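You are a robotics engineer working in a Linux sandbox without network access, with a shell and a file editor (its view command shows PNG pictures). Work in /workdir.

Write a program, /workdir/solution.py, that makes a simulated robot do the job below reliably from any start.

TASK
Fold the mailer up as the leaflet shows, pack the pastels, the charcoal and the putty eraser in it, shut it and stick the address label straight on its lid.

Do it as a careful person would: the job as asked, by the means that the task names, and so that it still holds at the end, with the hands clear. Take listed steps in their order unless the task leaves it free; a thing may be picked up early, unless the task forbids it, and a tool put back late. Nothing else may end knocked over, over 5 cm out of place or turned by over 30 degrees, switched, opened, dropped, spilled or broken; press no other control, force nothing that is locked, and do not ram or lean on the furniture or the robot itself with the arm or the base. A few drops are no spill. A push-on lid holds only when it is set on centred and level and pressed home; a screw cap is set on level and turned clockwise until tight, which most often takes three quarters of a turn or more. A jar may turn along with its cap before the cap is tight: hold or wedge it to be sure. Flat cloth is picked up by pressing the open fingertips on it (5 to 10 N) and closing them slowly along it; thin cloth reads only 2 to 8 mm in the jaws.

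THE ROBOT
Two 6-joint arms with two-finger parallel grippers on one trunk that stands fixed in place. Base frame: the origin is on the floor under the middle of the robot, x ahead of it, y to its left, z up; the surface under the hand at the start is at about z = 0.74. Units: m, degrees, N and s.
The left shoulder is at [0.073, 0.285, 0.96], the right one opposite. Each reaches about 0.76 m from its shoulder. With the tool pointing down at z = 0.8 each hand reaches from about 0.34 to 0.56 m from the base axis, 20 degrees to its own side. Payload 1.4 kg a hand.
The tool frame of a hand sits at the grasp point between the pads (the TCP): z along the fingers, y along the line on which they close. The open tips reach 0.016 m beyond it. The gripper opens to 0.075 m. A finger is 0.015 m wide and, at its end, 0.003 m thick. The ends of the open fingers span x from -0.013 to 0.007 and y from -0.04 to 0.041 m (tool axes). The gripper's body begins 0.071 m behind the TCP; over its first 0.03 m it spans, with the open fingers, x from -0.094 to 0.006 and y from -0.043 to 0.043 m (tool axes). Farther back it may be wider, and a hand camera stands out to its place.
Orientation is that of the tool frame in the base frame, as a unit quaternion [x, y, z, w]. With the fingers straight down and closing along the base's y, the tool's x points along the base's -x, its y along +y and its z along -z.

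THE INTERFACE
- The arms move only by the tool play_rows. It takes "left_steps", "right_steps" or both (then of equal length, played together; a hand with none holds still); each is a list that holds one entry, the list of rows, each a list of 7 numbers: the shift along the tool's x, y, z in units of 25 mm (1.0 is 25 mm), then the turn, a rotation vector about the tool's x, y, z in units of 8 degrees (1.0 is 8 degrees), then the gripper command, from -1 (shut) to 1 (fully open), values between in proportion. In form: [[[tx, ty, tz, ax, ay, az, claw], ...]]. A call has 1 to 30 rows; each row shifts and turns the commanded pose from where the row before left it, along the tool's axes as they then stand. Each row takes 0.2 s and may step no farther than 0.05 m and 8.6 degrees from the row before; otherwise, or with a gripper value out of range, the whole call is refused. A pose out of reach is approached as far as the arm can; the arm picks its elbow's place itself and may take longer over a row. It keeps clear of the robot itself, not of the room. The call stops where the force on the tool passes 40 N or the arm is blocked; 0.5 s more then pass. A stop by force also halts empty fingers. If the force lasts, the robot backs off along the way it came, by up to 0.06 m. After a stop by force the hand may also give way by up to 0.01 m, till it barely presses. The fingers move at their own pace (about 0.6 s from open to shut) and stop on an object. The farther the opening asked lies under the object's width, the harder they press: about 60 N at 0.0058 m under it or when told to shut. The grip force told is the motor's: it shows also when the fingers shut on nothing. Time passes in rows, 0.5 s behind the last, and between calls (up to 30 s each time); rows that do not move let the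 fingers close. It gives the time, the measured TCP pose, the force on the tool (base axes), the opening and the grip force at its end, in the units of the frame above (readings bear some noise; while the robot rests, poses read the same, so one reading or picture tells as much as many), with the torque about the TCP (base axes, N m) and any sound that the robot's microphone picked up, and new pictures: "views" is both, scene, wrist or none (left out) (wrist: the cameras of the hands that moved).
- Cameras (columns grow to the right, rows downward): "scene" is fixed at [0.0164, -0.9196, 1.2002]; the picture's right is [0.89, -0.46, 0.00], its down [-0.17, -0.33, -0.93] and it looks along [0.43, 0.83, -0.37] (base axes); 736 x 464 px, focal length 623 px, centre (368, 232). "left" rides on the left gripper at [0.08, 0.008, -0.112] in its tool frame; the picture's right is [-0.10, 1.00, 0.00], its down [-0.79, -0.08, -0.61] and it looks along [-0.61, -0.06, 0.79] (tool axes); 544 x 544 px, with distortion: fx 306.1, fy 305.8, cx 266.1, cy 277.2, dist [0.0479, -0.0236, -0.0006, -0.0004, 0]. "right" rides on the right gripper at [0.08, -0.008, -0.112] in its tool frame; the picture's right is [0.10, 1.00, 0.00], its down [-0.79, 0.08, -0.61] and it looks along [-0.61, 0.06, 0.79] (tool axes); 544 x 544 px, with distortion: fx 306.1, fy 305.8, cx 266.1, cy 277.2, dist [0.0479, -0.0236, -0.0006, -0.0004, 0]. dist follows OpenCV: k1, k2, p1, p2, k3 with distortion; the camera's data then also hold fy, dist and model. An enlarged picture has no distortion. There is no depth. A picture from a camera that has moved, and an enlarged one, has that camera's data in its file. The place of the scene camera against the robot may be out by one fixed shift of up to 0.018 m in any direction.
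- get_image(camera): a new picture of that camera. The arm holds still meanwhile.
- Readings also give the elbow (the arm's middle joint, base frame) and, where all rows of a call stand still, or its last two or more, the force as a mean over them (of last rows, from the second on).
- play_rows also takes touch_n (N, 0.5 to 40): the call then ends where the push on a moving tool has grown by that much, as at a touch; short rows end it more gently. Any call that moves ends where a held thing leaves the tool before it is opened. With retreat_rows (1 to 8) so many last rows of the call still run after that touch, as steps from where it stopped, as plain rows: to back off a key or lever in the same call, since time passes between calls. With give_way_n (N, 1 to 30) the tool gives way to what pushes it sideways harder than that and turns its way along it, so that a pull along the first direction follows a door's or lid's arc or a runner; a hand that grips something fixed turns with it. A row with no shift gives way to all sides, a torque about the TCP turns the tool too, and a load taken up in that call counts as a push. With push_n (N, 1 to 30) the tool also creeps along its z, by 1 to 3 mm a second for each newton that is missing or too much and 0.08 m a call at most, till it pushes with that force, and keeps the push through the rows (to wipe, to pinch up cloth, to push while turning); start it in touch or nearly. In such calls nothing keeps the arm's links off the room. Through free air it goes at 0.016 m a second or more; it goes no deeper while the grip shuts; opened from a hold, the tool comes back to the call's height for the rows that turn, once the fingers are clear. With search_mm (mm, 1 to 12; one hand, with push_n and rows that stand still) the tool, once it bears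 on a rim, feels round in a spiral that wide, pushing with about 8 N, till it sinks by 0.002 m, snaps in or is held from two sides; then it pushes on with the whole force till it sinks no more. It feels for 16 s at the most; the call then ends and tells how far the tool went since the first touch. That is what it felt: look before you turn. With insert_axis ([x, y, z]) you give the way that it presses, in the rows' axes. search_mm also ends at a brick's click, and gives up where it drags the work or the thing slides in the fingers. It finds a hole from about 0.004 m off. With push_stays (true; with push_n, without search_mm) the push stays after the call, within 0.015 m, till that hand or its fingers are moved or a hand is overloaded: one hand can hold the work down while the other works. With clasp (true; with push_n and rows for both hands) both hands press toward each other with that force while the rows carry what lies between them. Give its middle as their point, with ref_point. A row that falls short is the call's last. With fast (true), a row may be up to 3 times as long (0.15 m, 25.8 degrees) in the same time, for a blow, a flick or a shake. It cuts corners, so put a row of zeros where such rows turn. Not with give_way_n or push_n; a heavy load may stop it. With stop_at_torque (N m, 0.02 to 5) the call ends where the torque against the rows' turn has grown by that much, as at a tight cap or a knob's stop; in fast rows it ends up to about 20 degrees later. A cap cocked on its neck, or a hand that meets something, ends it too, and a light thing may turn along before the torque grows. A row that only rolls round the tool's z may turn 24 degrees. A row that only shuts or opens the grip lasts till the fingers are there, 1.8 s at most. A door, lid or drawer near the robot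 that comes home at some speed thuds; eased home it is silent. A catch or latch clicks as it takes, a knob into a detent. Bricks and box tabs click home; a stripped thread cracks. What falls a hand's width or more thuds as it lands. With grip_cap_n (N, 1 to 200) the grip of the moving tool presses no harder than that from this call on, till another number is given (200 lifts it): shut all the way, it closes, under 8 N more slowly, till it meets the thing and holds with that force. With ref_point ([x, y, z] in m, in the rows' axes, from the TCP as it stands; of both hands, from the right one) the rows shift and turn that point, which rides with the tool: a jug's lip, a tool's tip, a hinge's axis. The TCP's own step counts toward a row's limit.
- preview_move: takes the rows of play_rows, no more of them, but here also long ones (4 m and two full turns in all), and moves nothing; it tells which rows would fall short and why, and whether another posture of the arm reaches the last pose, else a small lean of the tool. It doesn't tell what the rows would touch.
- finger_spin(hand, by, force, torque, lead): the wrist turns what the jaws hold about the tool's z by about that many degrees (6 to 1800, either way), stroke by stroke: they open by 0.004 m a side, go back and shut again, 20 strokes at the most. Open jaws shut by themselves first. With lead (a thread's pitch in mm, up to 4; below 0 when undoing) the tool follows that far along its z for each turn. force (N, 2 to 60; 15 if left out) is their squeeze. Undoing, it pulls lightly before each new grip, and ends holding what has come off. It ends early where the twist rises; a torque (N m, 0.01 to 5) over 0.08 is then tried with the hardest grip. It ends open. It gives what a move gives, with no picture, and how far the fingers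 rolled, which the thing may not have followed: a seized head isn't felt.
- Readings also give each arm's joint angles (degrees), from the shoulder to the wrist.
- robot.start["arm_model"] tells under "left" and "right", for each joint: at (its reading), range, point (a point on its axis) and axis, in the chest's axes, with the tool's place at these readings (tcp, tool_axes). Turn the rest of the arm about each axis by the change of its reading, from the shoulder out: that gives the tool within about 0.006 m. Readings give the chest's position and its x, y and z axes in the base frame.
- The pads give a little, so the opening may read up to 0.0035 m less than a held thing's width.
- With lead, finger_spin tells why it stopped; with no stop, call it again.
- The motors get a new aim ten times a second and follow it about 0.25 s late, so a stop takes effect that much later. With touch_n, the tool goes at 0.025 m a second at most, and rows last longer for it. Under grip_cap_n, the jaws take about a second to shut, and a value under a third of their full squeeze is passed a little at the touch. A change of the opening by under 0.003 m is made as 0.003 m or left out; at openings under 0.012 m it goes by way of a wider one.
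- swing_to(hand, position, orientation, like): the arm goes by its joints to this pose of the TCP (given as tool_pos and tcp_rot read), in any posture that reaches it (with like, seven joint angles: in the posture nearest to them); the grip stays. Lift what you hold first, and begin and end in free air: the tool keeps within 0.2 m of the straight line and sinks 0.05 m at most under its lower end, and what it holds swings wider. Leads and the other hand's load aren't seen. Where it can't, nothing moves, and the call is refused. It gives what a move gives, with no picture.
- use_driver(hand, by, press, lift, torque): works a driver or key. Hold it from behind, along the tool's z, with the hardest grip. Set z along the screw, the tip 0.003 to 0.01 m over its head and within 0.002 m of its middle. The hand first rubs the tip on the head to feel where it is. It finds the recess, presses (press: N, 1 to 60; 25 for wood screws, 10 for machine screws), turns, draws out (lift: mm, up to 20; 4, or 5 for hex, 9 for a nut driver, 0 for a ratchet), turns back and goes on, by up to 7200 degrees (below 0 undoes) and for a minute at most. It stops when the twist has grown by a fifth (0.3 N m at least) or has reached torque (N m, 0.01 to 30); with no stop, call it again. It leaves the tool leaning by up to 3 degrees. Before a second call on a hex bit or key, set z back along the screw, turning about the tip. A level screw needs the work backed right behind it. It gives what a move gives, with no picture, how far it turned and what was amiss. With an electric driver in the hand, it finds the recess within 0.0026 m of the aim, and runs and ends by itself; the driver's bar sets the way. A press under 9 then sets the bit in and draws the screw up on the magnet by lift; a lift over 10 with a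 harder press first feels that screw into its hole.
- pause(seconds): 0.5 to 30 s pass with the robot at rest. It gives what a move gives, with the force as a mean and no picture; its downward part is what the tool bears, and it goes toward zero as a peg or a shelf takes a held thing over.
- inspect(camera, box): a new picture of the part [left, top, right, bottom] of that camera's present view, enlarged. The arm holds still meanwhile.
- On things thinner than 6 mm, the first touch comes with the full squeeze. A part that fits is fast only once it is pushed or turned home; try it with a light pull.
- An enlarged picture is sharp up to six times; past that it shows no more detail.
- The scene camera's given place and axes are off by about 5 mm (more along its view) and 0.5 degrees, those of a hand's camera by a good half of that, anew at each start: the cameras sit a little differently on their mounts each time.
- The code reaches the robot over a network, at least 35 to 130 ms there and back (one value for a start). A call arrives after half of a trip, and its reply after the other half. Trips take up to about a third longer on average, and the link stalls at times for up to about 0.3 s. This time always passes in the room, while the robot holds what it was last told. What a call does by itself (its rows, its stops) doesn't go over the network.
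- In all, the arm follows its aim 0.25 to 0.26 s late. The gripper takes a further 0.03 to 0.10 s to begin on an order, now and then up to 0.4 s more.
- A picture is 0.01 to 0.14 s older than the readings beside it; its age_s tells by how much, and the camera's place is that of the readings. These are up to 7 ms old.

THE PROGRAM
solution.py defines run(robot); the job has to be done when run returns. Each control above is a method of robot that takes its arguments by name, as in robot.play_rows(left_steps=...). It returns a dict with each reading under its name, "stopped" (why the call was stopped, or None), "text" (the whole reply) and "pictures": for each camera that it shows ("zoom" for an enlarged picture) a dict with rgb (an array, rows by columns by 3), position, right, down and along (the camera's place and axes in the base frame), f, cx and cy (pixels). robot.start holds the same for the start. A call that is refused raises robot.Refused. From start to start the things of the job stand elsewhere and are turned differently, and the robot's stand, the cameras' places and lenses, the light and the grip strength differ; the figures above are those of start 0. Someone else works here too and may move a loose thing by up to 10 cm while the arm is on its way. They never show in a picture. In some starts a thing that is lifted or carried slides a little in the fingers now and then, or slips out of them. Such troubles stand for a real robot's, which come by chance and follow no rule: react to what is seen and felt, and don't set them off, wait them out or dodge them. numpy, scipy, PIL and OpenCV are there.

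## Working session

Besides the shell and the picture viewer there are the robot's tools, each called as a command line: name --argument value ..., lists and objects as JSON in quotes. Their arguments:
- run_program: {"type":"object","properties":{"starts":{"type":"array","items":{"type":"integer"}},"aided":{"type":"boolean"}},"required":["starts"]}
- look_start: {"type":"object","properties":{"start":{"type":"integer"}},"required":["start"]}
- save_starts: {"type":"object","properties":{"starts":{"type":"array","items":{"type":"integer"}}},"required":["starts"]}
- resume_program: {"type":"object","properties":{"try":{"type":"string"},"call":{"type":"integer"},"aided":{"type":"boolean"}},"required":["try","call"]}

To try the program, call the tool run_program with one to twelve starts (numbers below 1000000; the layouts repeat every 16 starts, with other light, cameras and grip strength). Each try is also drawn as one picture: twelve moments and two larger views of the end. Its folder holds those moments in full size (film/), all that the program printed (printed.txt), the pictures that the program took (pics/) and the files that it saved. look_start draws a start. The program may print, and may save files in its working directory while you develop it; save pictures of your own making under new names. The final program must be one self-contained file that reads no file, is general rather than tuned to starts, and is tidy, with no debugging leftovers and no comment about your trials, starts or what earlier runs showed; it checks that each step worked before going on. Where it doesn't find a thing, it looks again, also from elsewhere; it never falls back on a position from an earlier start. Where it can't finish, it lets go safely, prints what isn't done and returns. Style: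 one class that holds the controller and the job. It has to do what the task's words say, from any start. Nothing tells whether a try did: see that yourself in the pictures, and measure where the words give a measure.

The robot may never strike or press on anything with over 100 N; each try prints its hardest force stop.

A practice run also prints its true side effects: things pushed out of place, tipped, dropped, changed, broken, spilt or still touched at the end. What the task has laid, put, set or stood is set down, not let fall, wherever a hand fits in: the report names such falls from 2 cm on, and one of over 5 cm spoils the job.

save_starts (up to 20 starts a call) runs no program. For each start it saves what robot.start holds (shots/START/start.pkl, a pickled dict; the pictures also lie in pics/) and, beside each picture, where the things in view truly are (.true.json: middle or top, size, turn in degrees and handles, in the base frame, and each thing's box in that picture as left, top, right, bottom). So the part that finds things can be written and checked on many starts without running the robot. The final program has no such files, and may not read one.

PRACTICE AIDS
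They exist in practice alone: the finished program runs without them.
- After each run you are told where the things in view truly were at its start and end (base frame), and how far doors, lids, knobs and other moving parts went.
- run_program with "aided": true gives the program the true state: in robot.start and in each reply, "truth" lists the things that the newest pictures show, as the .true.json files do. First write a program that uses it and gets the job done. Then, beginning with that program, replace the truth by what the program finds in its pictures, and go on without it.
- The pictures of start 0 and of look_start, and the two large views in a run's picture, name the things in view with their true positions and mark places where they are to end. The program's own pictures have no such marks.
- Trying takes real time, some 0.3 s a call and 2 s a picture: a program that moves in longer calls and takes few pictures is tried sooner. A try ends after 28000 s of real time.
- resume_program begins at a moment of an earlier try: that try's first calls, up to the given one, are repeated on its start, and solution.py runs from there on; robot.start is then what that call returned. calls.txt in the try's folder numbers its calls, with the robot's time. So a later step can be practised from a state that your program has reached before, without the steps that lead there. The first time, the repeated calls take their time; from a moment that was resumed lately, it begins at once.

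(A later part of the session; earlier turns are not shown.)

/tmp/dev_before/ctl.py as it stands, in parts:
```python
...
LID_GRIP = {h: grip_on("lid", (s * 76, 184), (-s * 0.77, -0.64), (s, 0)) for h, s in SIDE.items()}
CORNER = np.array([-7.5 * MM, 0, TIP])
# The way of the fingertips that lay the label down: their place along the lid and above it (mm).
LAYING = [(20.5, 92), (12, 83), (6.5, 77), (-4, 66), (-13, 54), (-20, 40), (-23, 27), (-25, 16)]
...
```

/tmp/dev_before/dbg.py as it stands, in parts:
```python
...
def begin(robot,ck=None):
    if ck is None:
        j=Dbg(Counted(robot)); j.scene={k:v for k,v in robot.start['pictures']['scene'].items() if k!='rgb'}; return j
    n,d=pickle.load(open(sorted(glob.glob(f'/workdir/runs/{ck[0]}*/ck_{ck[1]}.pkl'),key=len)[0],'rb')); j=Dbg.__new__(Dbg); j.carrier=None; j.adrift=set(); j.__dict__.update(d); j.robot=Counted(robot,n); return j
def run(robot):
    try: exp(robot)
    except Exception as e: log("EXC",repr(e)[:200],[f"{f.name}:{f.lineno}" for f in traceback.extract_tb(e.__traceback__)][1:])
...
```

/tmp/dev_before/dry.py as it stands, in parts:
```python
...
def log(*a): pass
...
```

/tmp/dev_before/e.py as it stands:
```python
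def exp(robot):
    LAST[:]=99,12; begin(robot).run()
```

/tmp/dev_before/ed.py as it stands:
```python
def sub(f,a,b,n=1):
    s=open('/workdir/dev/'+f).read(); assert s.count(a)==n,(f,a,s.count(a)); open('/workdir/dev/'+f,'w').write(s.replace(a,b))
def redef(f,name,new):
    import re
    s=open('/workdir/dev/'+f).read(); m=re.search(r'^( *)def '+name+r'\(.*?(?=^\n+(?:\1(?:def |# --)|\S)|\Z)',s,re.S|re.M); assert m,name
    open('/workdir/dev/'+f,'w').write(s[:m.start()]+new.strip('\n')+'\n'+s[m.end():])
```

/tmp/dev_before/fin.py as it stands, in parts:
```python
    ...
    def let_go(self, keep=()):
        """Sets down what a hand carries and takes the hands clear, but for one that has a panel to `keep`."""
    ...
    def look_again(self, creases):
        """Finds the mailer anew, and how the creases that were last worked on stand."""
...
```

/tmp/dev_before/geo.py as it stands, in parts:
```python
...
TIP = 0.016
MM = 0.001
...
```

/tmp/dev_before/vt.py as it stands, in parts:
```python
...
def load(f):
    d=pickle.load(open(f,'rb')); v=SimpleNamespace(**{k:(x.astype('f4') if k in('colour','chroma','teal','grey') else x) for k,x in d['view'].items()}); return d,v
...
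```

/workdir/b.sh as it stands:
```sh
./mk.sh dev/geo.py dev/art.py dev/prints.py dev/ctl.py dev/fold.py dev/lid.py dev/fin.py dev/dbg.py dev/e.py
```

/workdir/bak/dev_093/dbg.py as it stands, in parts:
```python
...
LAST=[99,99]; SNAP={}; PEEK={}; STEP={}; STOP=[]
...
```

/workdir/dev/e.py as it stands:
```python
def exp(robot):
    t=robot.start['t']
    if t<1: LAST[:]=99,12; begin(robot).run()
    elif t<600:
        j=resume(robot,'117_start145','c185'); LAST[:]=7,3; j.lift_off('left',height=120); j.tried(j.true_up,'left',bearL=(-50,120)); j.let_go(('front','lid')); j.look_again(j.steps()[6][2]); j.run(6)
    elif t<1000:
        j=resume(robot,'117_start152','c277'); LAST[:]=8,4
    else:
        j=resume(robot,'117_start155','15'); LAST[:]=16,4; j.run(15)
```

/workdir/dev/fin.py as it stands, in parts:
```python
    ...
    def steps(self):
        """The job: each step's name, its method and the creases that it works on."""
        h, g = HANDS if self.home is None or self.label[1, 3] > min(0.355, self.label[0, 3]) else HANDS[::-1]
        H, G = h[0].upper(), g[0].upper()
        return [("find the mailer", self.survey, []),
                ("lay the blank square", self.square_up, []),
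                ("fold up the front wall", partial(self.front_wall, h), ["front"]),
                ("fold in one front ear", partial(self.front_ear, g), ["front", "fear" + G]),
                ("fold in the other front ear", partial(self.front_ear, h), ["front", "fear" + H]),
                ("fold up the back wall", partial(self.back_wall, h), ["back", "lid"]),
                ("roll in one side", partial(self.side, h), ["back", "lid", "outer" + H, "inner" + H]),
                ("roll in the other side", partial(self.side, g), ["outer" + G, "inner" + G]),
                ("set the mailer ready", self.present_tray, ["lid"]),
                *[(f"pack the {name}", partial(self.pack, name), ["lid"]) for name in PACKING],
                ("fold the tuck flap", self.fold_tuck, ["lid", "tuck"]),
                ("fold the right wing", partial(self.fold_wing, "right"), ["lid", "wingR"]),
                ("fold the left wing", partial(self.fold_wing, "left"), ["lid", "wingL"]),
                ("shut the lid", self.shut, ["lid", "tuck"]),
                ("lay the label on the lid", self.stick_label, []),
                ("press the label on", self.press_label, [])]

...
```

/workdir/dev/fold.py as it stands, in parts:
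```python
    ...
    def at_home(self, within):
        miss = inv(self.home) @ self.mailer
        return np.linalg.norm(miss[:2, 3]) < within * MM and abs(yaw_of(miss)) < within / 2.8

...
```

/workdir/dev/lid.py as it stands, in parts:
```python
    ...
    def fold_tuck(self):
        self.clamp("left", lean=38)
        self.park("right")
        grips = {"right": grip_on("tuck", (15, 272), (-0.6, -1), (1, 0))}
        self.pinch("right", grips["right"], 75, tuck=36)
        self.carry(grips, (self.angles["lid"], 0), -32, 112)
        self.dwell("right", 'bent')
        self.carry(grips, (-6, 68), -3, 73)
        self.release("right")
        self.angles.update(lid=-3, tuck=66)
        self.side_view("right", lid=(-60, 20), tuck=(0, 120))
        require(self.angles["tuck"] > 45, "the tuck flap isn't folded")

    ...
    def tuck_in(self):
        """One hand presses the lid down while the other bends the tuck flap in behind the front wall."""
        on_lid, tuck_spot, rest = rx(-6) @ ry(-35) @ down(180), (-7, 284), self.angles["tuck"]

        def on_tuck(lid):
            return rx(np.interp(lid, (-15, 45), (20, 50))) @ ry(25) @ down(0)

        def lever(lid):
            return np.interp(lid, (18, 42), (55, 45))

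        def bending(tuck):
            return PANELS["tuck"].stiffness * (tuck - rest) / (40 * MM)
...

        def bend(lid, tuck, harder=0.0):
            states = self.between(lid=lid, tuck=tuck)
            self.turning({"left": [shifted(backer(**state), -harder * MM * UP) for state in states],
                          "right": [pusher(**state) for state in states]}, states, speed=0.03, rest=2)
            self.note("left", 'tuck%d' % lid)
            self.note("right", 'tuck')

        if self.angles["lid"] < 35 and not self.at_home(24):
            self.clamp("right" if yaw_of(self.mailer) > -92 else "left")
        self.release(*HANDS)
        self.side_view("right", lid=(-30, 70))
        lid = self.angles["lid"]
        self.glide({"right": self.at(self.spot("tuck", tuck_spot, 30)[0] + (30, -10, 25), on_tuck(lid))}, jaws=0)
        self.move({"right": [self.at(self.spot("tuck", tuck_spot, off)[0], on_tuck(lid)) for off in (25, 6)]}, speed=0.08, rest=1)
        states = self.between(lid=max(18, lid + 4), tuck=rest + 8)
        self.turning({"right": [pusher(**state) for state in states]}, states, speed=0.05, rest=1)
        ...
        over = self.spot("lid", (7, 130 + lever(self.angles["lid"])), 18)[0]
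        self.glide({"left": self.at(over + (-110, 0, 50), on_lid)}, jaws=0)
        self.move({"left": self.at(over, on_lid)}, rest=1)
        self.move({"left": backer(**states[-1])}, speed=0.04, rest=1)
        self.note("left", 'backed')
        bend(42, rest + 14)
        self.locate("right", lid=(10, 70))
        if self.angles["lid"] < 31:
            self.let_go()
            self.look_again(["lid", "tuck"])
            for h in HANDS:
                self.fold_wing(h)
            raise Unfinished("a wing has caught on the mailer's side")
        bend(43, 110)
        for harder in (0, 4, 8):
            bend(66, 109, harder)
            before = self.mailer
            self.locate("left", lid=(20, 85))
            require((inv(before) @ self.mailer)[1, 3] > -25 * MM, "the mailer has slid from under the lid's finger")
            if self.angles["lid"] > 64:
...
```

resume_program --try "117_start145" --call 185 --aided true

```text
start 145: the program ran to its end; ended at 800 s after 124 calls; force stops 0; side effects: none; picture: runs/120_start145/film.png
truly, at the start (base frame, m): mailer middle [0.401, 0.117, 0.741], turned -88.0 degrees; pastels middle [0.435, -0.28, 0.757], turned -111.0 degrees; mailer inside top [0.405, 0.117, 0.743], turned -88.0 degrees; charcoal middle [0.366, -0.25, 0.756], turned -117.0 degrees; putty eraser middle [0.304, -0.233, 0.756], turned -106.0 degrees; label middle [0.348, 0.48, 0.815], turned -90.0 degrees; mailer left front ear middle [0.304, 0.235, 0.741], turned to -0.0 degrees (shut 90.0, open 0.0); mailer front wall middle [0.307, 0.114, 0.741], turned to 0.0 degrees (shut 90.0, open 0.0); mailer left outer wall middle [0.396, 0.251, 0.741], turned to -0.0 degrees (shut 90.0, open 0.0); mailer left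 wall top middle [0.395, 0.29, 0.741], turned to 0.0 degrees (shut 90.0, open 0.0); mailer left back ear middle [0.49, 0.242, 0.741], turned to 0.0 degrees (shut 90.0, open 0.0); mailer left inner wall middle [0.394, 0.328, 0.741], turned to 0.0 degrees (shut 90.0, open 0.0); mailer back wall middle [0.496, 0.121, 0.741], turned to -0.0 degrees (shut 90.0, open 0.0); mailer right front ear middle [0.313, -0.007, 0.741], turned to -0.0 degrees (shut 90.0, open 0.0); mailer right outer wall middle [0.406, -0.017, 0.741], turned to -0.0 degrees (shut 90.0, open 0.0); mailer right wall top middle [0.408, -0.055, 0.741], turned to 0.0 degrees (shut 90.0, open 0.0)
truly, at the end (base frame, m): mailer middle [0.349, 0.13, 0.741], turned -91.0 degrees; pastels middle [0.435, -0.28, 0.757], turned -111.0 degrees; mailer inside top [0.353, 0.13, 0.743], turned -91.0 degrees; charcoal middle [0.366, -0.25, 0.756], turned -117.0 degrees; putty eraser middle [0.304, -0.233, 0.756], turned -106.0 degrees; label middle [0.348, 0.48, 0.815], turned -90.0 degrees; mailer left wall top middle [0.35, 0.225, 0.813], turned to 86.3 degrees (shut 90.0, open 0.0); mailer left lid wing middle [0.435, 0.242, 0.865], turned to -1.2 degrees (shut 90.0, open 0.0); mailer left outer wall middle [0.35, 0.229, 0.777], turned to 89.6 degrees (shut 90.0, open 0.0); mailer left inner wall middle [0.35, 0.221, 0.778], turned to 93.1 degrees (shut 90.0, open 0.0); mailer left back ear middle [0.384, 0.224, 0.776], turned to 89.5 degrees (shut 90.0, open 0.0); mailer lid middle [0.432, 0.128, 0.865], turned to -21.1 degrees (shut 90.0, open 0.0); mailer tuck flap middle [0.467, 0.128, 0.948], turned to 0.2 degrees (shut 90.0, open 0.0); mailer front wall middle [0.29, 0.131, 0.777], turned to 90.3 degrees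 (shut 90.0, open 0.0); mailer back wall middle [0.409, 0.129, 0.777], turned to 88.2 degrees (shut 90.0, open 0.0); picking board middle [0.376, -0.254, 0.744], turned -114.0 degrees
truly, parts that move: mailer left front ear turns from 90 (shut) to 0 (open) degrees: -0 at the start, -0 to 89.6 on the way, 89.5 at the end; mailer front wall turns from 90 (shut) to 0 (open) degrees: 0 at the start, 0 to 92.1 on the way, 90.3 at the end; mailer left outer wall turns from 90 (shut) to 0 (open) degrees: -0 at the start, -0.1 to 90 on the way, 89.6 at the end; mailer left wall top turns from 90 (shut) to 0 (open) degrees: 0 at the start, -0.3 to 97.1 on the way, 86.3 at the end; mailer left back ear turns from 90 (shut) to 0 (open) degrees: 0 at the start, -10.6 to 141.2 on the way, 89.5 at the end; mailer left inner wall turns from 90 (shut) to 0 (open) degrees: 0 at the start, 0 to 111.4 on the way, 93.1 at the end; mailer back wall turns from 90 (shut) to 0 (open) degrees: -0 at the start, -0 to 144.9 on the way, 88.2 at the end; mailer right front ear turns from 90 (shut) to 0 (open) degrees: -0 at the start, -0 to 88.4 on the way, 88.2 at the end
Trouble: the back wall has fallen back
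```

```bash
cd /workdir; cut -c1-150 runs/120_start145/log.txt | head -70
```

```text
188 SEE l 0.77/267 mv -2.8,-24.8,0.9 err -1,-4,-0 back=66 lid=-2 bearR=0(-9) fearL=96(89) bearL=-12
188 TROUBLE the back wall has fallen back ['true_up:1432', 'require:707']
191 SEE l 0.85/391 mv -0.4,3.2,-0.2 err -1,-1,-0 back=66 lid=-2 bearR=0(-9) fearL=96(89) outerL=-2 innerL=4
===== 6 roll in one side call 191 t 515.8 16:18:00
198 hold l p -2.5,2.3,2.0 d 1,1,-1 F -1,-2,2 g0 M(0.343,0.132,0.742,-89.0,t0) back=67 lid=-11
202 SEE r 0.78/369 mv 0.4,-6.1,0.4 err 0,-7,0 back=61 bearR=0(-9) fearL=96(89) innerL=6(0)
206 pinched r p 45.1,-59.8,49.4 d -0,2,-2 F 2,0,2 g3 M(0.341,0.132,0.741,-90.0,t0) front=91 wingR=1
208 clamped r p 46.9,-58.9,45.8 d 20,-4,-16 F 4,-2,20 g3 M(0.377,0.132,0.741,-92.0,t0) 
211 SEE l 0.60/164 mv -2.1,3.6,-0.4 err -2,-4,2 back=64(67) lid=-2(-11) bearL=-7(-10)
216 behind l p -117.6,100.1,56.2 d 2,-0,-4 F -0,-0,4 g0 M(0.377,0.132,0.742,-92.0,t0) back=60 bearL=-9 front=92
217 hooked 2 l p -116.5,54.2,64.3 d -3,-44,-52 F -1,-0,14 g0 M(0.377,0.132,0.741,-92.0,t0) back=95 bearL=-1
222 SEE r 0.76/282 mv -0.1,-5.1,-0.1 err -3,-8,1 back=100 lid=-10 bearL=-7(4) outerL=-2(1)
225 pinched r p 76.8,46.6,126.6 d -1,-1,-1 F 0,-1,2 g2 M(0.377,0.131,0.743,-91.0,t1) bearL=4 outerL=1
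229 has it r p 79.9,14.1,112.6 d 17,-13,-19 F -1,0,6 g2 M(0.365,0.138,0.746,-90.0,t2) back=120 lid=-29 outerR=2 wingL=-1 wingR=-0
231 bent r p 79.9,-25.4,88.4 d 25,-23,-28 F 2,1,12 g2 M(0.362,0.132,0.741,-90.0,t0) back=145 bearR=-20 front=90 lid=-41 outerR=1 wingR=2
232 propped r p 77.0,66.9,117.7 d 15,-1,-20 F 2,-6,7 g2 M(0.365,0.133,0.741,-92.0,t0) back=92 bearR=-9 lid=-26
234 SEE l 0.87/340 mv 1.1,-8.4,-1.0 err -0,-5,1 back=92 lid=-27 bearR=0(-9)
237 slid home r p 74.8,80.4,122.2 d 2,-1,-3 F 3,-9,-0 g2 M(0.365,0.133,0.743,-93.0,t1) back=82 lid=-20 wingR=1
238 rehomed r p 80.2,62.4,116.9 d 12,4,-19 F -3,6,10 g2 M(0.352,0.13,0.742,-92.0,t0) back=85 lid=-22
240 SEE l 0.80/302 mv 2.6,-23.2,-1.7 err 1,-5,0 back=86 lid=-23 bearR=0(-9) bearL=-4
242 behind l p -133.6,84.0,34.1 d 1,5,3 F -3,6,-3 g0 bearL=-5
243 miss -0 l p -68.1,33.0,43.6 d 2,6,1 F -1,-2,2 g0 M(0.351,0.129,0.742,-92.0,t0) bearL=140 lid=-23
244 bent l p -68.2,34.4,43.8 d 2,5,1 F -1,1,1 g0 bearL=141
246 let go l p -141.0,18.9,86.2 d 4,-6,2 F 1,-1,-2 g0 bearL=84
249 SEE l 0.88/370 mv 1.5,-1.9,0.4 err 1,-7,1 back=87 lid=-25(-23) bearR=0(-9) bearL=85
254 SEE l 0.94/89 mv -2.8,0.4,-0.7 err -1,-6,-0 bearR=0(-9)
259 touch l p -244.6,-16.6,-2.1 d -12,30,-1 F 6,-8,35 g73 M(0.352,0.13,0.742,-92.0,t0) outerL=-0 wingR=-0
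260 down l p -245.5,-19.6,-3.8 d -23,5,-2 F 10,-2,36 g72 
262 pinned l p -191.4,-16.6,0.5 d -14,1,-6 F 7,-2,31 g53 
266 SEE l 0.96/104 mv 0.1,1.2,-0.2 err -0,-7,-0 bearR=0(-9) innerL=2
271 touch l p -249.4,-10.2,-1.0 d 3,3,-2 F -0,-2,8 g74 
272 down l p -250.6,-16.7,-6.3 d -9,-18,-3 F 3,-2,29 g73 
274 pinned l p -177.8,-16.4,-4.2 d -10,-20,-8 F 1,-1,28 g69 M(0.351,0.13,0.742,-93.0,t0) 
275 lifted l p -175.5,-16.1,-2.3 d -4,-25,-7 F -2,-1,25 g67 innerL=6
276 pried l p -172.0,-14.3,-1.6 d 25,-23,-18 F -5,1,24 g65 M(0.351,0.13,0.741,-93.0,t0) bearL=105 innerL=40
277 held l p -197.8,-7.3,21.2 d 22,-22,-23 F -4,1,25 g65 
281 SEE l 0.98/163 mv -0.2,-1.9,-0.0 err -2,-7,0 lid=-26(-22) bearR=0(-9) innerL=21(19)
284 behind l p -215.5,-8.4,6.8 d 4,3,1 F -0,-2,2 g72 M(0.351,0.13,0.742,-93.0,t0) bearL=84 innerL=19
286 raised l p -192.1,-8.8,85.5 d 4,0,4 F 2,-3,-0 g49 M(0.351,0.13,0.742,-92.0,t0) innerL=23 outerL=32 topL=1
288 inserted l p -156.0,-26.5,37.5 d 4,4,2 F -1,-0,2 g36 
290 pinched l p -156.5,-24.8,36.9 d 7,7,4 F -8,1,4 g2 M(0.351,0.129,0.741,-92.0,t0) innerL=3 outerL=31 topL=24
291 creased l p -142.4,-21.4,140.8 d 2,0,4 F 2,-1,-2 g51 M(0.351,0.128,0.742,-92.0,t0) innerL=15 topL=45
293 forked l p -81.3,-10.7,15.1 d -2,3,1 F 1,-1,3 g33 bearL=90 innerL=62 outerL=90 topL=97
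295 squeezed l p -91.7,-9.8,14.3 d -3,2,1 F 5,2,5 g8 M(0.351,0.128,0.741,-92.0,t0) innerL=111 topL=69 wingR=0
   # 297 play_rows  heard: click, click
297 slid l p -91.2,-11.8,9.0 d -7,-19,-5 F 1,-1,18 g9 innerL=99 topL=81
302 pressed l p -96.7,-11.3,67.5 d 13,-18,-9 F -0,-0,26 g0 innerL=94 lid=-25 topL=87
309 SEE l 0.83/311 mv 3.4,2.6,1.7 err 3,-6,0 lid=-23(-21)
===== 7 roll in the other side call 309 t 800.1 16:26:40
EXC SystemError('last') ['exp:2183', 'run:2042', 'starting:2087']
```

resume_program --try "117_start155" --call 477 --aided true

```text
start 155: the program ran to its end; ended at 2124 s after 316 calls; force stops 0; side effects: kit mailer front is still touched; picture: runs/121_start155/film.png
truly, at the start (base frame, m): mailer middle [0.353, 0.055, 0.741], turned -94.0 degrees; pastels middle [0.438, -0.364, 0.757], turned -88.0 degrees; mailer inside top [0.357, 0.055, 0.743], turned -94.0 degrees; charcoal middle [0.363, -0.362, 0.756], turned -94.0 degrees; putty eraser middle [0.299, -0.371, 0.756], turned -83.0 degrees; label middle [0.398, 0.38, 0.815], turned -90.0 degrees; mailer right inner wall middle [0.339, -0.155, 0.741], turned to 0.0 degrees (shut 90.0, open 0.0); mailer right wall top middle [0.342, -0.117, 0.741], turned to 0.0 degrees (shut 90.0, open 0.0); label feeder middle [0.424, 0.38, 0.777], turned -90.0 degrees; mailer right outer wall middle [0.344, -0.078, 0.741], turned to -0.0 degrees (shut 90.0, open 0.0); mailer right back ear middle [0.438, -0.072, 0.741], turned to 0.0 degrees (shut 90.0, open 0.0); mailer right front ear middle [0.252, -0.06, 0.741], turned to -0.0 degrees (shut 90.0, open 0.0); picking board middle [0.373, -0.362, 0.744], turned -91.0 degrees; mailer left inner wall middle [0.367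, 0.266, 0.741], turned to 0.0 degrees (shut 90.0, open 0.0); folded orange t-shirt middle [0.422, 0.585, 0.771], turned -89.0 degrees; mailer left wall top middle [0.364, 0.228, 0.741], turned to 0.0 degrees (shut 90.0, open 0.0)
truly, at the end (base frame, m): mailer middle [0.394, 0.009, 0.742], turned -86.0 degrees; pastels middle [0.386, 0.04, 0.752], turned -93.0 degrees; mailer inside top [0.398, 0.009, 0.743], turned -86.0 degrees; charcoal middle [0.435, 0.022, 0.751], turned -86.0 degrees; putty eraser middle [0.389, -0.05, 0.751], turned -4.0 degrees; label middle [0.398, 0.38, 0.815], turned -90.0 degrees; mailer front wall middle [0.335, 0.005, 0.777], turned to 89.1 degrees (shut 90.0, open 0.0); mailer left wall top middle [0.388, 0.104, 0.813], turned to 86.9 degrees (shut 90.0, open 0.0); mailer left inner wall middle [0.389, 0.1, 0.778], turned to 92.5 degrees (shut 90.0, open 0.0); mailer left outer wall middle [0.388, 0.107, 0.777], turned to 89.6 degrees (shut 90.0, open 0.0); mailer left lid wing middle [0.418, 0.097, 0.869], turned to 91.1 degrees (shut 90.0, open 0.0); mailer right lid wing middle [0.429, -0.077, 0.869], turned to 89.2 degrees (shut 90.0, open 0.0); mailer back wall middle [0.453, 0.012, 0.777], turned to 90.8 degrees (shut 90.0, open 0.0); mailer lid middle [0.45, 0.012, 0.87], turned to 1.1 degrees (shut 90.0, open 0.0); mailer right wall top middle [0.4, -0.086, 0.813], turned to 87.5 degrees (shut 90.0, open 0.0); mailer right front ear middle [0.367, -0.088, 0.776], turned to 89.5 degrees (shut 90.0, open 0.0)
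truly, parts that move: mailer right inner wall turns from 90 (shut) to 0 (open) degrees: 0 at the start, 0 to 108.3 on the way, 91.9 at the end; mailer right wall top turns from 90 (shut) to 0 (open) degrees: 0 at the start, -0.3 to 99.1 on the way, 87.5 at the end; mailer right outer wall turns from 90 (shut) to 0 (open) degrees: -0 at the start, -0 to 90.2 on the way, 89.6 at the end; mailer right back ear turns from 90 (shut) to 0 (open) degrees: 0 at the start, -23.7 to 138.8 on the way, 89.5 at the end; mailer right front ear turns from 90 (shut) to 0 (open) degrees: -0 at the start, -50.3 to 141.9 on the way, 89.5 at the end; mailer left inner wall turns from 90 (shut) to 0 (open) degrees: 0 at the start, 0 to 107.4 on the way, 92.5 at the end; mailer left wall top turns from 90 (shut) to 0 (open) degrees: 0 at the start, -0.3 to 99.1 on the way, 86.9 at the end; mailer left outer wall turns from 90 (shut) to 0 (open) degrees: 0 at the start, -0.5 to 90.3 on the way, 89.6 at the end
Trouble: a wing has caught on the mailer's side
Trouble: the mailer isn't seen where it was
Trouble: a wing has caught on the mailer's side
Trouble: a wing has caught on the mailer's side
Trouble: a wing has caught on the mailer's side
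```

```bash
cd /workdir; cut -c1-150 runs/121_start155/log.txt | head -70
```

```text
===== 15 shut the lid call 477 t 1188.1 17:03:27
483 SEE r 0.79/250 mv -4.4,4.1,0.4 err 4,4,-0 lid=3(-2)
486 lowered r p -3.7,-16.0,186.0 d -1,-2,-0 F -4,4,1 g0 M(0.397,0.002,0.741,-92.0,t0) front=89 lid=14 tuck=75
489 backed l p 3.2,41.7,122.8 d 2,-8,2 F 2,8,1 g0 M(0.392,0.002,0.741,-91.0,t0) lid=13
490 tuck42 l p 5.0,33.0,105.9 d -0,-10,0 F 2,7,1 g0 M(0.385,0.002,0.741,-91.0,t0) lid=22 tuck=101
490 tuck r p -3.0,-55.6,143.0 d 0,-1,-2 F 1,-1,4 g0 
491 SEE r 0.67/243 mv 1.1,-11.8,0.2 err 5,4,-1 lid=24(22) tuck=76(101)
501 SEE r 0.76/319 mv -4.8,-13.3,3.8 err 3,3,-0 lid=7(4) tuck=27(70)
505 pinched r p 46.4,-60.3,50.1 d -1,0,-3 F 1,-0,4 g3 M(0.372,0.004,0.741,-88.0,t0) lid=3
509 clamped r p 46.1,-64.7,47.1 d 19,-8,-13 F 0,-0,22 g3 M(0.381,0.005,0.741,-89.0,t0) front=91
511 SEE l 0.79/187 mv 6.9,-8.3,0.2 err 12,0,-1 lid=6(3)
   # 514 play_rows stopped in row 24 (left hand): the held thing left the tool; the commanded pose is now the measured one stopped in row 24 (left han
516 squeezed l p -65.6,56.0,133.5 d 2,-1,2 F -4,-2,0 g19 M(0.388,-0.001,0.742,-93.0,t1) lid=-1 tuck=64 wingL=151
518 free l p -161.7,49.0,147.8 d -1,-3,-1 F 1,-5,0 g54 M(0.388,-0.002,0.742,-93.0,t0) front=90 wingL=90
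522 SEE l 0.71/232 mv -3.1,8.6,-1.3 err 10,6,-1 lid=14(1) wingL=30(90)
524 clamped r p 49.3,-63.9,44.7 d 16,-9,-10 F -0,-2,26 g3 M(0.388,0.0,0.741,-92.0,t0) lid=1
526 SEE l 0.71/227 mv 9.1,3.3,-2.4 err 8,6,-0 lid=14(1) wingL=28(90)
   # 529 play_rows stopped in row 23 (left hand): the held thing left the tool; the commanded pose is now the measured one stopped in row 23 (left han
531 squeezed l p -60.9,50.1,132.0 d 1,0,1 F -4,-1,0 g19 M(0.391,-0.004,0.742,-94.0,t0) lid=-2 wingL=150
533 free l p -162.8,48.7,145.7 d 0,-2,2 F 2,-6,-0 g54 M(0.391,-0.003,0.742,-94.0,t0) wingL=90
537 SEE l 0.68/235 mv 1.0,-0.4,-1.5 err 10,4,-1 lid=11(-1) wingL=96(90)
545 pinched l p -43.9,-59.9,50.2 d -1,0,-3 F -2,2,6 g3 M(0.391,-0.006,0.741,-94.0,t0) 
550 clamped l p -43.3,-57.4,47.5 d -26,-16,-18 F -4,-0,16 g3 M(0.39,0.002,0.742,-90.0,t1) front=89
552 SEE r 0.82/197 mv 1.5,0.8,-1.1 err 3,1,-1 lid=2(-2) wingL=96(90)
556 squeezed r p 60.0,52.2,132.1 d -5,-7,1 F 7,-2,0 g18 M(0.395,0.009,0.743,-86.0,t1) lid=1 tuck=60 wingR=153
558 free r p 162.1,49.0,146.7 d 0,-3,1 F -1,-5,-0 g52 M(0.395,0.009,0.742,-87.0,t0) wingR=89
561 SEE r 0.76/243 mv 0.9,4.2,1.1 err 5,2,-0 lid=4(1) wingR=90 wingL=94(90)
561 TROUBLE a wing has caught on the mailer's side ['shut:1722', 'tuck_in:1704']
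564 SEE r 0.77/272 mv 1.4,-0.1,0.1 err 6,2,-0 lid=4(1) tuck=129 wingL=94(90)
570 SEE r 0.77/301 mv -0.8,0.3,-0.2 err 5,2,-1 lid=4(1) tuck=129(57)
573 lowered r p -3.8,0.5,146.6 d -2,3,4 F -4,3,0 g0 M(0.395,0.009,0.741,-87.0,t0) lid=-2 tuck=57
576 backed l p 4.2,31.8,123.1 d -1,-15,-0 F 1,8,3 g0 M(0.377,0.008,0.741,-82.0,t0) lid=8 tuck=40
577 tuck42 l p 4.1,17.8,105.3 d -8,-23,-6 F -3,2,5 g0 M(0.365,0.007,0.741,-81.0,t0) lid=14 tuck=68
577 tuck r p -1.3,-20.7,117.5 d -4,6,7 F 1,-4,4 g0 
578 SEE r no fit
578 TROUBLE the mailer isn't seen where it was ['shut:1722', 'tuck_in:1698', 'locate:934', 'require:707']
588 SEE r 0.71/315 mv -2.7,-39.9,7.8 err 3,3,-1 lid=3(-3) tuck=112(66)
592 pinched r p 44.6,-59.8,50.3 d 0,0,-3 F 3,-3,2 g3 M(0.354,0.007,0.741,-79.0,t0) lid=-2
595 clamped r p 44.5,-63.3,46.7 d 20,-9,-12 F 3,1,23 g3 M(0.384,0.006,0.742,-89.0,t0) front=90
600 SEE r 0.76/322 mv -2.5,-0.4,0.4 err 3,5,-1 lid=-1 tuck=112(64)
603 lowered r p -3.9,-8.3,152.3 d -1,2,4 F -3,3,-0 g0 M(0.387,0.008,0.741,-89.0,t0) back=90
606 backed l p 2.0,30.0,121.0 d 2,-10,2 F 2,7,1 g0 M(0.355,-0.072,0.742,-93.0,t0) lid=2 tuck=52 wingL=76
607 tuck42 l p -1.6,5.3,99.9 d -0,-4,1 F 1,3,-1 g0 M(0.34,-0.073,0.741,-85.0,t0) back=91 tuck=69 wingL=74
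607 tuck r p -3.4,-29.4,123.3 d -1,2,1 F 0,0,1 g0 
608 SEE r 0.66/94 mv 80.6,-47.8,3.0 err 6,2,-2 lid=3 tuck=126(69) wingL=93(74)
618 SEE r 0.87/383 mv 1.4,8.1,6.4 err 1,4,-1 lid=-2 tuck=58 wingR=91(71)
622 pinched r p 43.8,-59.8,49.0 d 1,-0,-1 F 1,0,0 g3 M(0.347,-0.079,0.742,-79.0,t0) back=90 lid=-3 wingR=71
625 clamped r p 47.7,-60.8,46.0 d 17,-12,-12 F 0,-1,19 g3 M(0.386,-0.001,0.742,-90.0,t0) lid=-2
627 SEE l 0.84/217 mv 12.2,0.3,-1.2 err 11,4,-1 lid=-0 wingR=91(71) wingL=93(73)
631 squeezed l p -60.0,51.7,133.2 d 5,-6,0 F -8,-2,1 g19 M(0.391,-0.011,0.742,-94.0,t1) tuck=66 wingL=152
633 free l p -162.4,50.0,146.5 d -1,-4,1 F 1,-5,0 g52 M(0.391,-0.011,0.742,-94.0,t0) back=91 wingL=91
636 SEE l 0.80/242 mv 2.6,2.8,-1.0 err 12,3,-2 lid=5(0) wingR=90(71) wingL=93
643 pinched l p -44.4,-59.6,48.7 d -1,-0,-1 F 1,-1,2 g3 M(0.39,-0.018,0.742,-94.0,t0) 
646 clamped l p -45.1,-60.5,46.4 d -24,-13,-17 F -2,-2,16 g3 M(0.386,0.002,0.742,-90.0,t0) front=89
648 SEE r 0.75/197 mv 0.2,-2.0,-0.6 err 2,2,-0 lid=2(-2) wingR=90(71)
652 squeezed r p 58.0,52.9,134.4 d -5,-7,-1 F 8,-0,0 g19 M(0.392,0.009,0.744,-86.0,t1) front=90 lid=1 tuck=60 wingR=152
654 free r p 163.8,48.6,148.1 d -1,-4,-1 F -0,-5,1 g55 M(0.391,0.009,0.742,-86.0,t0) wingR=89
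657 SEE r 0.76/251 mv -0.1,4.2,1.2 err 4,4,-1 lid=4(1) wingR=91
657 TROUBLE a wing has caught on the mailer's side ['shut:1722', 'tuck_in:1704']
663 SEE r 0.74/310 mv 2.1,0.0,-0.3 err 6,3,-1 lid=4(1) tuck=127(57)
666 SEE r 0.73/313 mv 0.9,-0.3,-0.0 err 7,3,-1 lid=3(1) tuck=130(57)
669 lowered r p -3.4,1.5,147.3 d -2,1,3 F -3,3,-1 g0 M(0.392,0.009,0.741,-86.0,t0) lid=-2
672 backed l p 5.6,41.1,122.1 d -2,-24,1 F 1,12,2 g0 M(0.376,-0.077,0.741,-94.0,t0) lid=4 tuck=53 wingL=77
673 tuck42 l p -4.0,4.1,96.3 d 0,-9,3 F -1,6,0 g0 M(0.352,-0.076,0.741,-80.0,t0) lid=0 tuck=81 wingL=69
673 tuck r p -3.1,-17.4,122.5 d -2,2,2 F 1,-2,3 g0 
674 SEE r 0.70/83 mv 81.5,-43.3,6.2 err 6,3,-1 lid=1 tuck=141(81) wingL=89(69)
684 SEE r 0.86/374 mv -0.9,6.5,4.5 err 2,2,-0 lid=-2 tuck=58 wingR=92(80)
688 pinched r p 45.6,-59.7,48.2 d -1,-0,-1 F 0,2,2 g3 M(0.359,-0.078,0.741,-76.0,t0) back=90 lid=-2 wingR=80
691 clamped r p 47.1,-61.4,46.0 d 18,-11,-12 F 1,-2,20 g3 M(0.385,0.002,0.741,-89.0,t0) innerR=92 topR=88
693 SEE l 0.84/220 mv 9.3,-1.0,-0.9 err 12,4,-2 lid=-1 wingR=92(80) wingL=89(74)
```

```bash
cd /workdir && cat > /tmp/q.py <<'EOF'
import sys,glob,re,pickle
__name__='x'; exec(open('/workdir/dev/t3.py').read())
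out=[]
for r in ('100','113','117'):
  for d in sorted(glob.glob(f'/workdir/runs/{r}_*')):
    L=open(d+'/log.txt').read()
    if '===== 15' not in L: continue
    row=[]
    for st in (13,15):
        a={}
        for l in L.split(f'===== {st}')[0].split('\n'):
            w=l.split()
            if len(w)<3: continue
            for k,v,t in re.findall(r'(\w+)=(-?\d+)(?:\((-?\d+)\))?',l):
                if w[1]!='SEE' or t or k=='tuck': a[k]=int(t or v)
        s=pickle.load(open(f'{d}/ck_{st}.pkl','rb'))[1]['angles']['tuck']
        row.append(f"{s:.0f}({a['tuck']})")
    out.append('>'.join(row))
print('  '.join(out))
EOF
python3 /tmp/q.py; grep -n "def fit_mailer" -A62 dev/geo.py
```

```text
67(67)>67(66)  66(66)>66(66)  66(66)>66(64)  67(67)>67(63)  63(63)>63(60)  65(65)>65(61)  69(69)>79(67)  66(66)>66(62)  66(66)>66(62)  64(64)>56(62)  67(67)>67(58)  65(65)>65(58)  66(66)>66(65)  70(70)>70(68)  66(66)>66(67)  64(64)>57(59)  65(65)>65(60)  67(67)>68(61)  66(66)>66(60)  67(67)>67(63)  67(67)>67(65)  65(65)>65(63)  66(66)>71(59)  66(66)>66(61)  70(70)>70(67)  67(67)>67(62)  64(64)>58(60)  66(66)>66(62)  66(66)>66(61)  65(65)>65(62)  67(67)>67(64)  64(64)>64(61)  67(67)>67(63)  70(70)>62(62)
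```

```bash
cd /workdir && grep -n "def fit_mailer" dev/*.py | head; grep -h "def fit_mailer" -A58 dev/art.py dev/prints.py
```

```text
dev/art.py:76:def fit_mailer(view, mailer, angles, doubt, loose):
def fit_mailer(view, mailer, angles, doubt, loose):
    """The mailer's place and crease angles, and the share of its rim that the picture shows there.

    `doubt` gives the range to search for each crease that may stand anywhere; the `loose` ones are about known."""
    view.votes = cv2.resize((np.clip((view.teal - 0.22) * 12, -1, 1) * view.valid).astype("f4"), None, fx=0.5, fy=0.5,
                            interpolation=cv2.INTER_AREA)
    names = list(doubt) + [name for name in loose if name not in doubt]
    camera = inv(view.T)

    def state(x):
        return (twist(x[3:9]) @ camera @ mailer @ flat_pose(*x[:3], 0), {**angles, **dict(zip(names, x[9:]))})

    x = np.r_[np.zeros(9), [angles.get(name, 0.0) for name in names]]
    for step in (32, 16, 8, 4, 2):
        for i, name in enumerate(doubt, 9) if step in (32, 4) else ():
            trials = [np.r_[x[:i], angle, x[i + 1:]] for angle in np.arange(*doubt[name], 3.0)]
            x = max([x] + trials, key=lambda x: agreement(view, *state(x), edges=step < 8))
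        sizes = np.r_[MM, MM, 0.3, np.zeros(6), np.full(len(doubt), 0.5), np.zeros(len(names) - len(doubt))]
        ways = np.diag(sizes)[sizes > 0]
        moves = [sign * step * d for d in (*ways, ways[1] + 1.4 * ways[2], ways[1] - 1.4 * ways[2]) for sign in (1, -1)]
        best = agreement(view, *state(x), edges=False)
        for _ in range(6 if step > 2 else 0):
            scores = [agreement(view, *state(x + d), edges=False) for d in moves]
            if max(scores) < best + 60 * step:
                break
            x, best = x + moves[int(np.argmax(scores))], max(scores)
    prior = x.copy()
    spread = np.r_[0.01, 0.01, 4, [MM] * 3, [0.005] * 3, np.full(len(names), 4.0)]
    for reach in (10, 7, 5, 3, 2, 2):
        pixels, normals, shown = shown_rim(view, *state(x))
        offset, strength = find_steps(view.chroma, pixels, normals, reach, -1)
        goal = pixels + (offset[:, None] + 0.3) * normals
        card = sample(view.teal, goal - 3 * normals)
        use = shown & (strength > 4) & (card > 0.2) & (sample(view.teal, goal + 1.5 * normals) < 0.75 * card)
        if use.sum() < 25:
            return None
        x, _, r = solve(lambda x: ((project(view, rim_edges(*state(x))[0][use]) - goal[use]) * normals[use]).sum(1),
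                        x, prior, spread, max(reach * 0.4, 0.8), rounds=2)
    good, due = (np.bincount(k, minlength=len(PANELS)) for k in (RIM.panel[use][np.abs(r) < 1.3], RIM.panel[shown]))
    flaps = [name in doubt and all(other.parent != name for other in PANELS.values()) for name in PANELS]
    share = min([good.sum() / due.sum(), *(0.15 + (good[flaps] + 4) / (due[flaps] + 4))])
    return SimpleNamespace(mailer=mailer @ flat_pose(*x[:3], 0), angles=state(x)[1], share=share,
                           T=state(x)[0], good=dict(zip(PANELS, good)), shown=dict(zip(PANELS, due)))
```

```bash
cd /workdir && cat > /tmp/p.py <<'EOF'
exec(open('/workdir/dev/ed.py').read())
sub('lid.py','''(-7, 284), self.angles["tuck"]
''','''(-7, 284), TUCK_REST
''')
sub('lid.py','''        if self.angles["lid"] < 35 and not self.at_home(24):''','''        self.angles["tuck"] = rest
        if self.angles["lid"] < 35 and not self.at_home(24):''')
sub('lid.py','''            self.let_go()
            self.look_again(["lid", "tuck"])
''','''            self.let_go()
            self.angles["tuck"] = rest
            self.look_again(["lid"])
''')
sub('lid.py','self.angles.update(lid=-3, tuck=66)','self.angles.update(lid=-3, tuck=TUCK_REST)')
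sub('fin.py','self.shut, ["lid", "tuck"])','self.shut, ["lid"])')
sub('ctl.py','CORNER = np.array([-7.5 * MM, 0, TIP])\n','TUCK_REST = 66\nCORNER = np.array([-7.5 * MM, 0, TIP])\n')
sub('e.py','LAST[:]=16,4','LAST[:]=16,1')
EOF
python3 /tmp/p.py && ./b.sh
```

```text
built
```

resume_program --try "117_start155" --call 477 --aided true

```text
start 155: the program ran to its end; ended at 1478 s after 96 calls; force stops 0; side effects: none; picture: runs/122_start155/film.png
truly, at the start (base frame, m): mailer middle [0.353, 0.055, 0.741], turned -94.0 degrees; pastels middle [0.438, -0.364, 0.757], turned -88.0 degrees; mailer inside top [0.357, 0.055, 0.743], turned -94.0 degrees; charcoal middle [0.363, -0.362, 0.756], turned -94.0 degrees; putty eraser middle [0.299, -0.371, 0.756], turned -83.0 degrees; label middle [0.398, 0.38, 0.815], turned -90.0 degrees; mailer right inner wall middle [0.339, -0.155, 0.741], turned to 0.0 degrees (shut 90.0, open 0.0); mailer right wall top middle [0.342, -0.117, 0.741], turned to 0.0 degrees (shut 90.0, open 0.0); label feeder middle [0.424, 0.38, 0.777], turned -90.0 degrees; mailer right outer wall middle [0.344, -0.078, 0.741], turned to -0.0 degrees (shut 90.0, open 0.0); mailer right back ear middle [0.438, -0.072, 0.741], turned to 0.0 degrees (shut 90.0, open 0.0); mailer right front ear middle [0.252, -0.06, 0.741], turned to -0.0 degrees (shut 90.0, open 0.0); picking board middle [0.373, -0.362, 0.744], turned -91.0 degrees; mailer left inner wall middle [0.367, 0.266, 0.741], turned to 0.0 degrees (shut 90.0, open 0.0); folded orange t-shirt middle [0.422, 0.585, 0.771], turned -89.0 degrees; mailer left wall top middle [0.364, 0.228, 0.741], turned to 0.0 degrees (shut 90.0, open 0.0)
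truly, at the end (base frame, m): label middle [0.398, 0.38, 0.815], turned -90.0 degrees; mailer right wall top middle [0.393, -0.087, 0.813], turned to 88.2 degrees (shut 90.0, open 0.0); mailer right front ear middle [0.36, -0.089, 0.776], turned to 89.5 degrees (shut 90.0, open 0.0); mailer right lid wing middle [0.393, -0.079, 0.784], turned to 89.2 degrees (shut 90.0, open 0.0); mailer right outer wall middle [0.393, -0.09, 0.777], turned to 89.6 degrees (shut 90.0, open 0.0); mailer lid middle [0.387, 0.008, 0.81], turned to 91.3 degrees (shut 90.0, open 0.0); label feeder middle [0.424, 0.38, 0.777], turned -90.0 degrees; mailer front wall middle [0.327, 0.004, 0.777], turned to 89.3 degrees (shut 90.0, open 0.0); mailer tuck flap middle [0.33, 0.004, 0.776], turned to 88.3 degrees (shut 90.0, open 0.0); mailer back wall middle [0.445, 0.012, 0.777], turned to 91.0 degrees (shut 90.0, open 0.0); picking board middle [0.373, -0.362, 0.744], turned -91.0 degrees; mailer left wall top middle [0.38, 0.103, 0.813], turned to 87.6 degrees (shut 90.0, open 0.0); mailer left lid wing middle [0.382, 0.095, 0.784], turned to 89.9 degrees (shut 90.0, open 0.0); mailer left inner wall middle [0.38, 0.099, 0.778], turned to 91.8 degrees (shut 90.0, open 0.0); mailer left outer wall middle [0.38, 0.106, 0.777], turned to 89.6 degrees (shut 90.0, open 0.0); folded orange t-shirt middle [0.422, 0.585, 0.771], turned -89.0 degrees
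truly, parts that move: mailer right inner wall turns from 90 (shut) to 0 (open) degrees: 0 at the start, 0 to 91.2 on the way, 91.2 at the end; mailer right wall top turns from 90 (shut) to 0 (open) degrees: 0 at the start, 0 to 88.3 on the way, 88.2 at the end; mailer right outer wall turns from 90 (shut) to 0 (open) degrees: -0 at the start, -0 to 89.6 on the way, 89.6 at the end; mailer right back ear turns from 90 (shut) to 0 (open) degrees: 0 at the start, 0 to 0 on the way, 0 at the end; mailer right front ear turns from 90 (shut) to 0 (open) degrees: -0 at the start, -0 to 89.5 on the way, 89.5 at the end; mailer left inner wall turns from 90 (shut) to 0 (open) degrees: 0 at the start, 0 to 91.8 on the way, 91.8 at the end; mailer left wall top turns from 90 (shut) to 0 (open) degrees: 0 at the start, 0 to 87.6 on the way, 87.6 at the end; mailer front wall turns from 90 (shut) to 0 (open) degrees: 88.3 at the start, 88.3 to 90.4 on the way, 89.3 at the end
Trouble: a wing has caught on the mailer's side
```

```bash
cd /workdir; cut -c1-130 runs/122_start155/log.txt | head -60
```

```text
===== 15 shut the lid call 477 t 1188.1 17:44:32
483 SEE r 0.81/247 mv -5.4,4.9,0.2 err 3,4,-1 lid=0(-2) tuck=66(60)
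486 lowered r p -3.5,-15.5,183.3 d -1,-2,0 F 0,1,-1 g0 M(0.398,0.002,0.741,-92.0,t0) front=89 lid=15 tuck=76
489 backed l p 3.5,41.3,122.3 d 2,-9,2 F -1,-2,-1 g0 M(0.393,0.002,0.741,-92.0,t0) lid=13 tuck=77
490 tuck42 l p 4.2,31.7,105.3 d -0,-10,0 F 2,8,0 g0 M(0.385,0.002,0.741,-91.0,t0) lid=22 tuck=103
490 tuck r p -3.6,-53.6,142.3 d 1,-1,-3 F 1,0,4 g0 
491 SEE r 0.72/233 mv 2.4,-13.7,0.4 err 5,3,-1 lid=25(22) tuck=80(103)
501 SEE r 0.76/295 mv -3.3,-2.8,0.4 err 3,2,-1 lid=6(2)
505 pinched r p 46.7,-59.8,50.0 d -2,-0,-3 F 0,-0,4 g3 M(0.382,0.003,0.741,-91.0,t0) lid=2
508 clamped r p 47.2,-63.5,47.1 d 18,-9,-13 F -1,-1,23 g3 M(0.385,0.003,0.741,-90.0,t0) front=90
510 SEE l 0.77/233 mv 8.4,-0.3,-1.9 err 11,5,-2 lid=7(2) wingL=84(88)
514 squeezed l p -60.8,51.4,130.8 d 7,-7,3 F -8,4,-0 g19 M(0.39,-0.005,0.742,-94.0,t0) lid=-2 tuck=68 wingL=150
516 free l p -163.2,52.1,145.6 d 0,-6,2 F 2,-4,0 g55 lid=-0 wingL=90
519 SEE l 0.68/255 mv 3.4,2.6,-1.3 err 13,6,-1 lid=7(-0) wingL=86(90)
526 pinched l p -45.6,-58.4,49.4 d 1,-1,-2 F -2,-1,3 g3 M(0.392,-0.01,0.741,-94.0,t0) front=90 lid=-2
531 clamped l p -44.0,-57.1,46.6 d -26,-16,-18 F -2,-1,16 g3 M(0.39,0.003,0.742,-91.0,t1) 
533 SEE r 0.85/179 mv -0.3,1.2,-1.3 err 2,1,-0 lid=0 wingL=86(90)
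537 squeezed r p 59.0,54.1,134.9 d -6,-9,-2 F 7,-3,-1 g19 M(0.395,0.01,0.743,-87.0,t1) lid=-1 tuck=62 wingR=152
539 free r p 164.0,50.2,145.4 d -1,-5,2 F -3,-5,-0 g52 M(0.395,0.01,0.742,-87.0,t0) lid=1 wingR=88
542 SEE r 0.86/214 mv 0.1,4.6,1.5 err 5,3,-1 lid=3(1) wingR=88 wingL=87(90)
542 TROUBLE a wing has caught on the mailer's side ['shut:1725', 'tuck_in:1707']
545 SEE r 0.75/224 mv 0.0,0.3,0.1 err 5,3,-0 lid=5(1) wingL=87(90)
551 SEE r 0.74/258 mv -1.2,0.6,-0.4 err 4,3,-1 lid=5(1) tuck=66(58)
554 lowered r p -4.4,-15.7,183.7 d -0,-2,-0 F -3,4,1 g0 M(0.396,0.01,0.741,-87.0,t0) lid=15 tuck=76
557 backed l p 3.8,41.8,123.0 d 2,-10,1 F -2,-1,-2 g0 M(0.392,0.009,0.741,-87.0,t0) lid=14 tuck=77
558 tuck42 l p 4.0,29.0,105.1 d -0,-8,0 F 2,7,1 g0 M(0.391,0.009,0.741,-87.0,t0) lid=37 tuck=87
558 tuck r p -3.3,-53.9,140.4 d 0,-1,-2 F 0,-2,4 g0 
559 SEE r 0.82/206 mv 3.4,-5.7,-0.6 err 6,2,-1 lid=40(37) tuck=79(87) wingL=87(90)
560 tuck43 l p 4.2,27.2,103.2 d -6,-25,-3 F 1,8,5 g0 M(0.388,0.008,0.741,-87.0,t0) lid=40 tuck=111
560 tuck r p -2.4,-41.0,124.1 d 6,6,3 F -2,-4,3 g0 
561 tuck66 l p 4.4,18.4,90.5 d -8,-16,-6 F -1,1,5 g0 lid=64 tuck=118 wingR=89
561 tuck r p 3.6,-47.0,86.3 d -3,6,8 F 0,-3,2 g0 
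562 SEE l 0.97/143 mv 4.4,-8.2,0.6 err 9,-3,-1 lid=65 tuck=109(118) wingL=87(90)
563 tuck68 l p 2.1,22.0,86.6 d -2,-14,-0 F 1,5,2 g0 M(0.387,0.007,0.741,-86.0,t0) lid=73 tuck=103
563 tuck r p 2.0,-50.9,83.7 d -2,1,4 F -2,-0,-2 g0 
564 tucked l p 0.2,22.6,81.3 d -11,-4,-8 F 1,-0,7 g0 lid=79 tuck=99
567 down r p 2.7,-38.6,72.8 d -3,-2,-4 F 2,0,3 g0 M(0.387,0.008,0.741,-86.0,t0) lid=90 tuck=90
569 home r p 6.1,-42.0,66.8 d 23,-30,-23 F 0,-0,16 g0 lid=91 tuck=88
573 SEE r 0.70/315 mv -6.8,2.9,0.9 err 0,0,0 lid=87(91)
===== 16 lay the label on the lid call 573 t 1477.8 17:52:47
EXC SystemError('last') ['exp:2190', 'run:2045', 'starting:2090']
```

```bash
cd /workdir && for f in runs/{100,105,110,113,117}_*/log.txt; do grep -B2 -m1 '===== 16' $f | grep SEE | tail -1 | grep -o ' [0-9.]*/[0-9]* \|lid=[-0-9()]*' | tr -d '\n' | sed 's/\/[0-9]* lid//'; done; echo; cat > dev/e.py <<'EOF'
def exp(robot): LAST[:]=99,12; begin(robot).run()
EOF
./b.sh; cp -r dev bak/dev_122
```

```text
 0.69=87(92) 0.69=87(91) 0.70=87(92) 0.70=87(92) 0.70=87(92) 0.69=87(92) 0.69=86(92) 0.70=86(91) 0.70=87(92) 0.70=86(92) 0.69=87(92) 0.68=87(91) 0.71=86(92) 0.69=86(92) 0.69=87(92) 0.69=87(92) 0.70=87(92) 0.71=86(91) 0.70=87(91) 0.69=87(92) 0.69=87(91) 0.71=86(91) 0.69=87(91) 0.68=87(91) 0.70=87(92) 0.70=86(91) 0.70=87(92) 0.70=87(92) 0.71=87(92) 0.71=86(91) 0.69=87(91) 0.69=86(91) 0.69=87(92) 0.70=87(92) 0.70=87(91) 0.70=87(92) 0.70=87(91) 0.68=86(92) 0.69=86(91) 0.70=87(92) 0.69=86(92) 0.70=87(91) 0.70=87(92) 0.70=87(92) 0.70=87(92) 0.70=86(91) 0.71=86(91) 0.70=87(92) 0.69=87(91) 0.68=87(91) 0.71=87(92) 0.69=87(92) 0.79=86(92) 0.72=87(91)
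built
```

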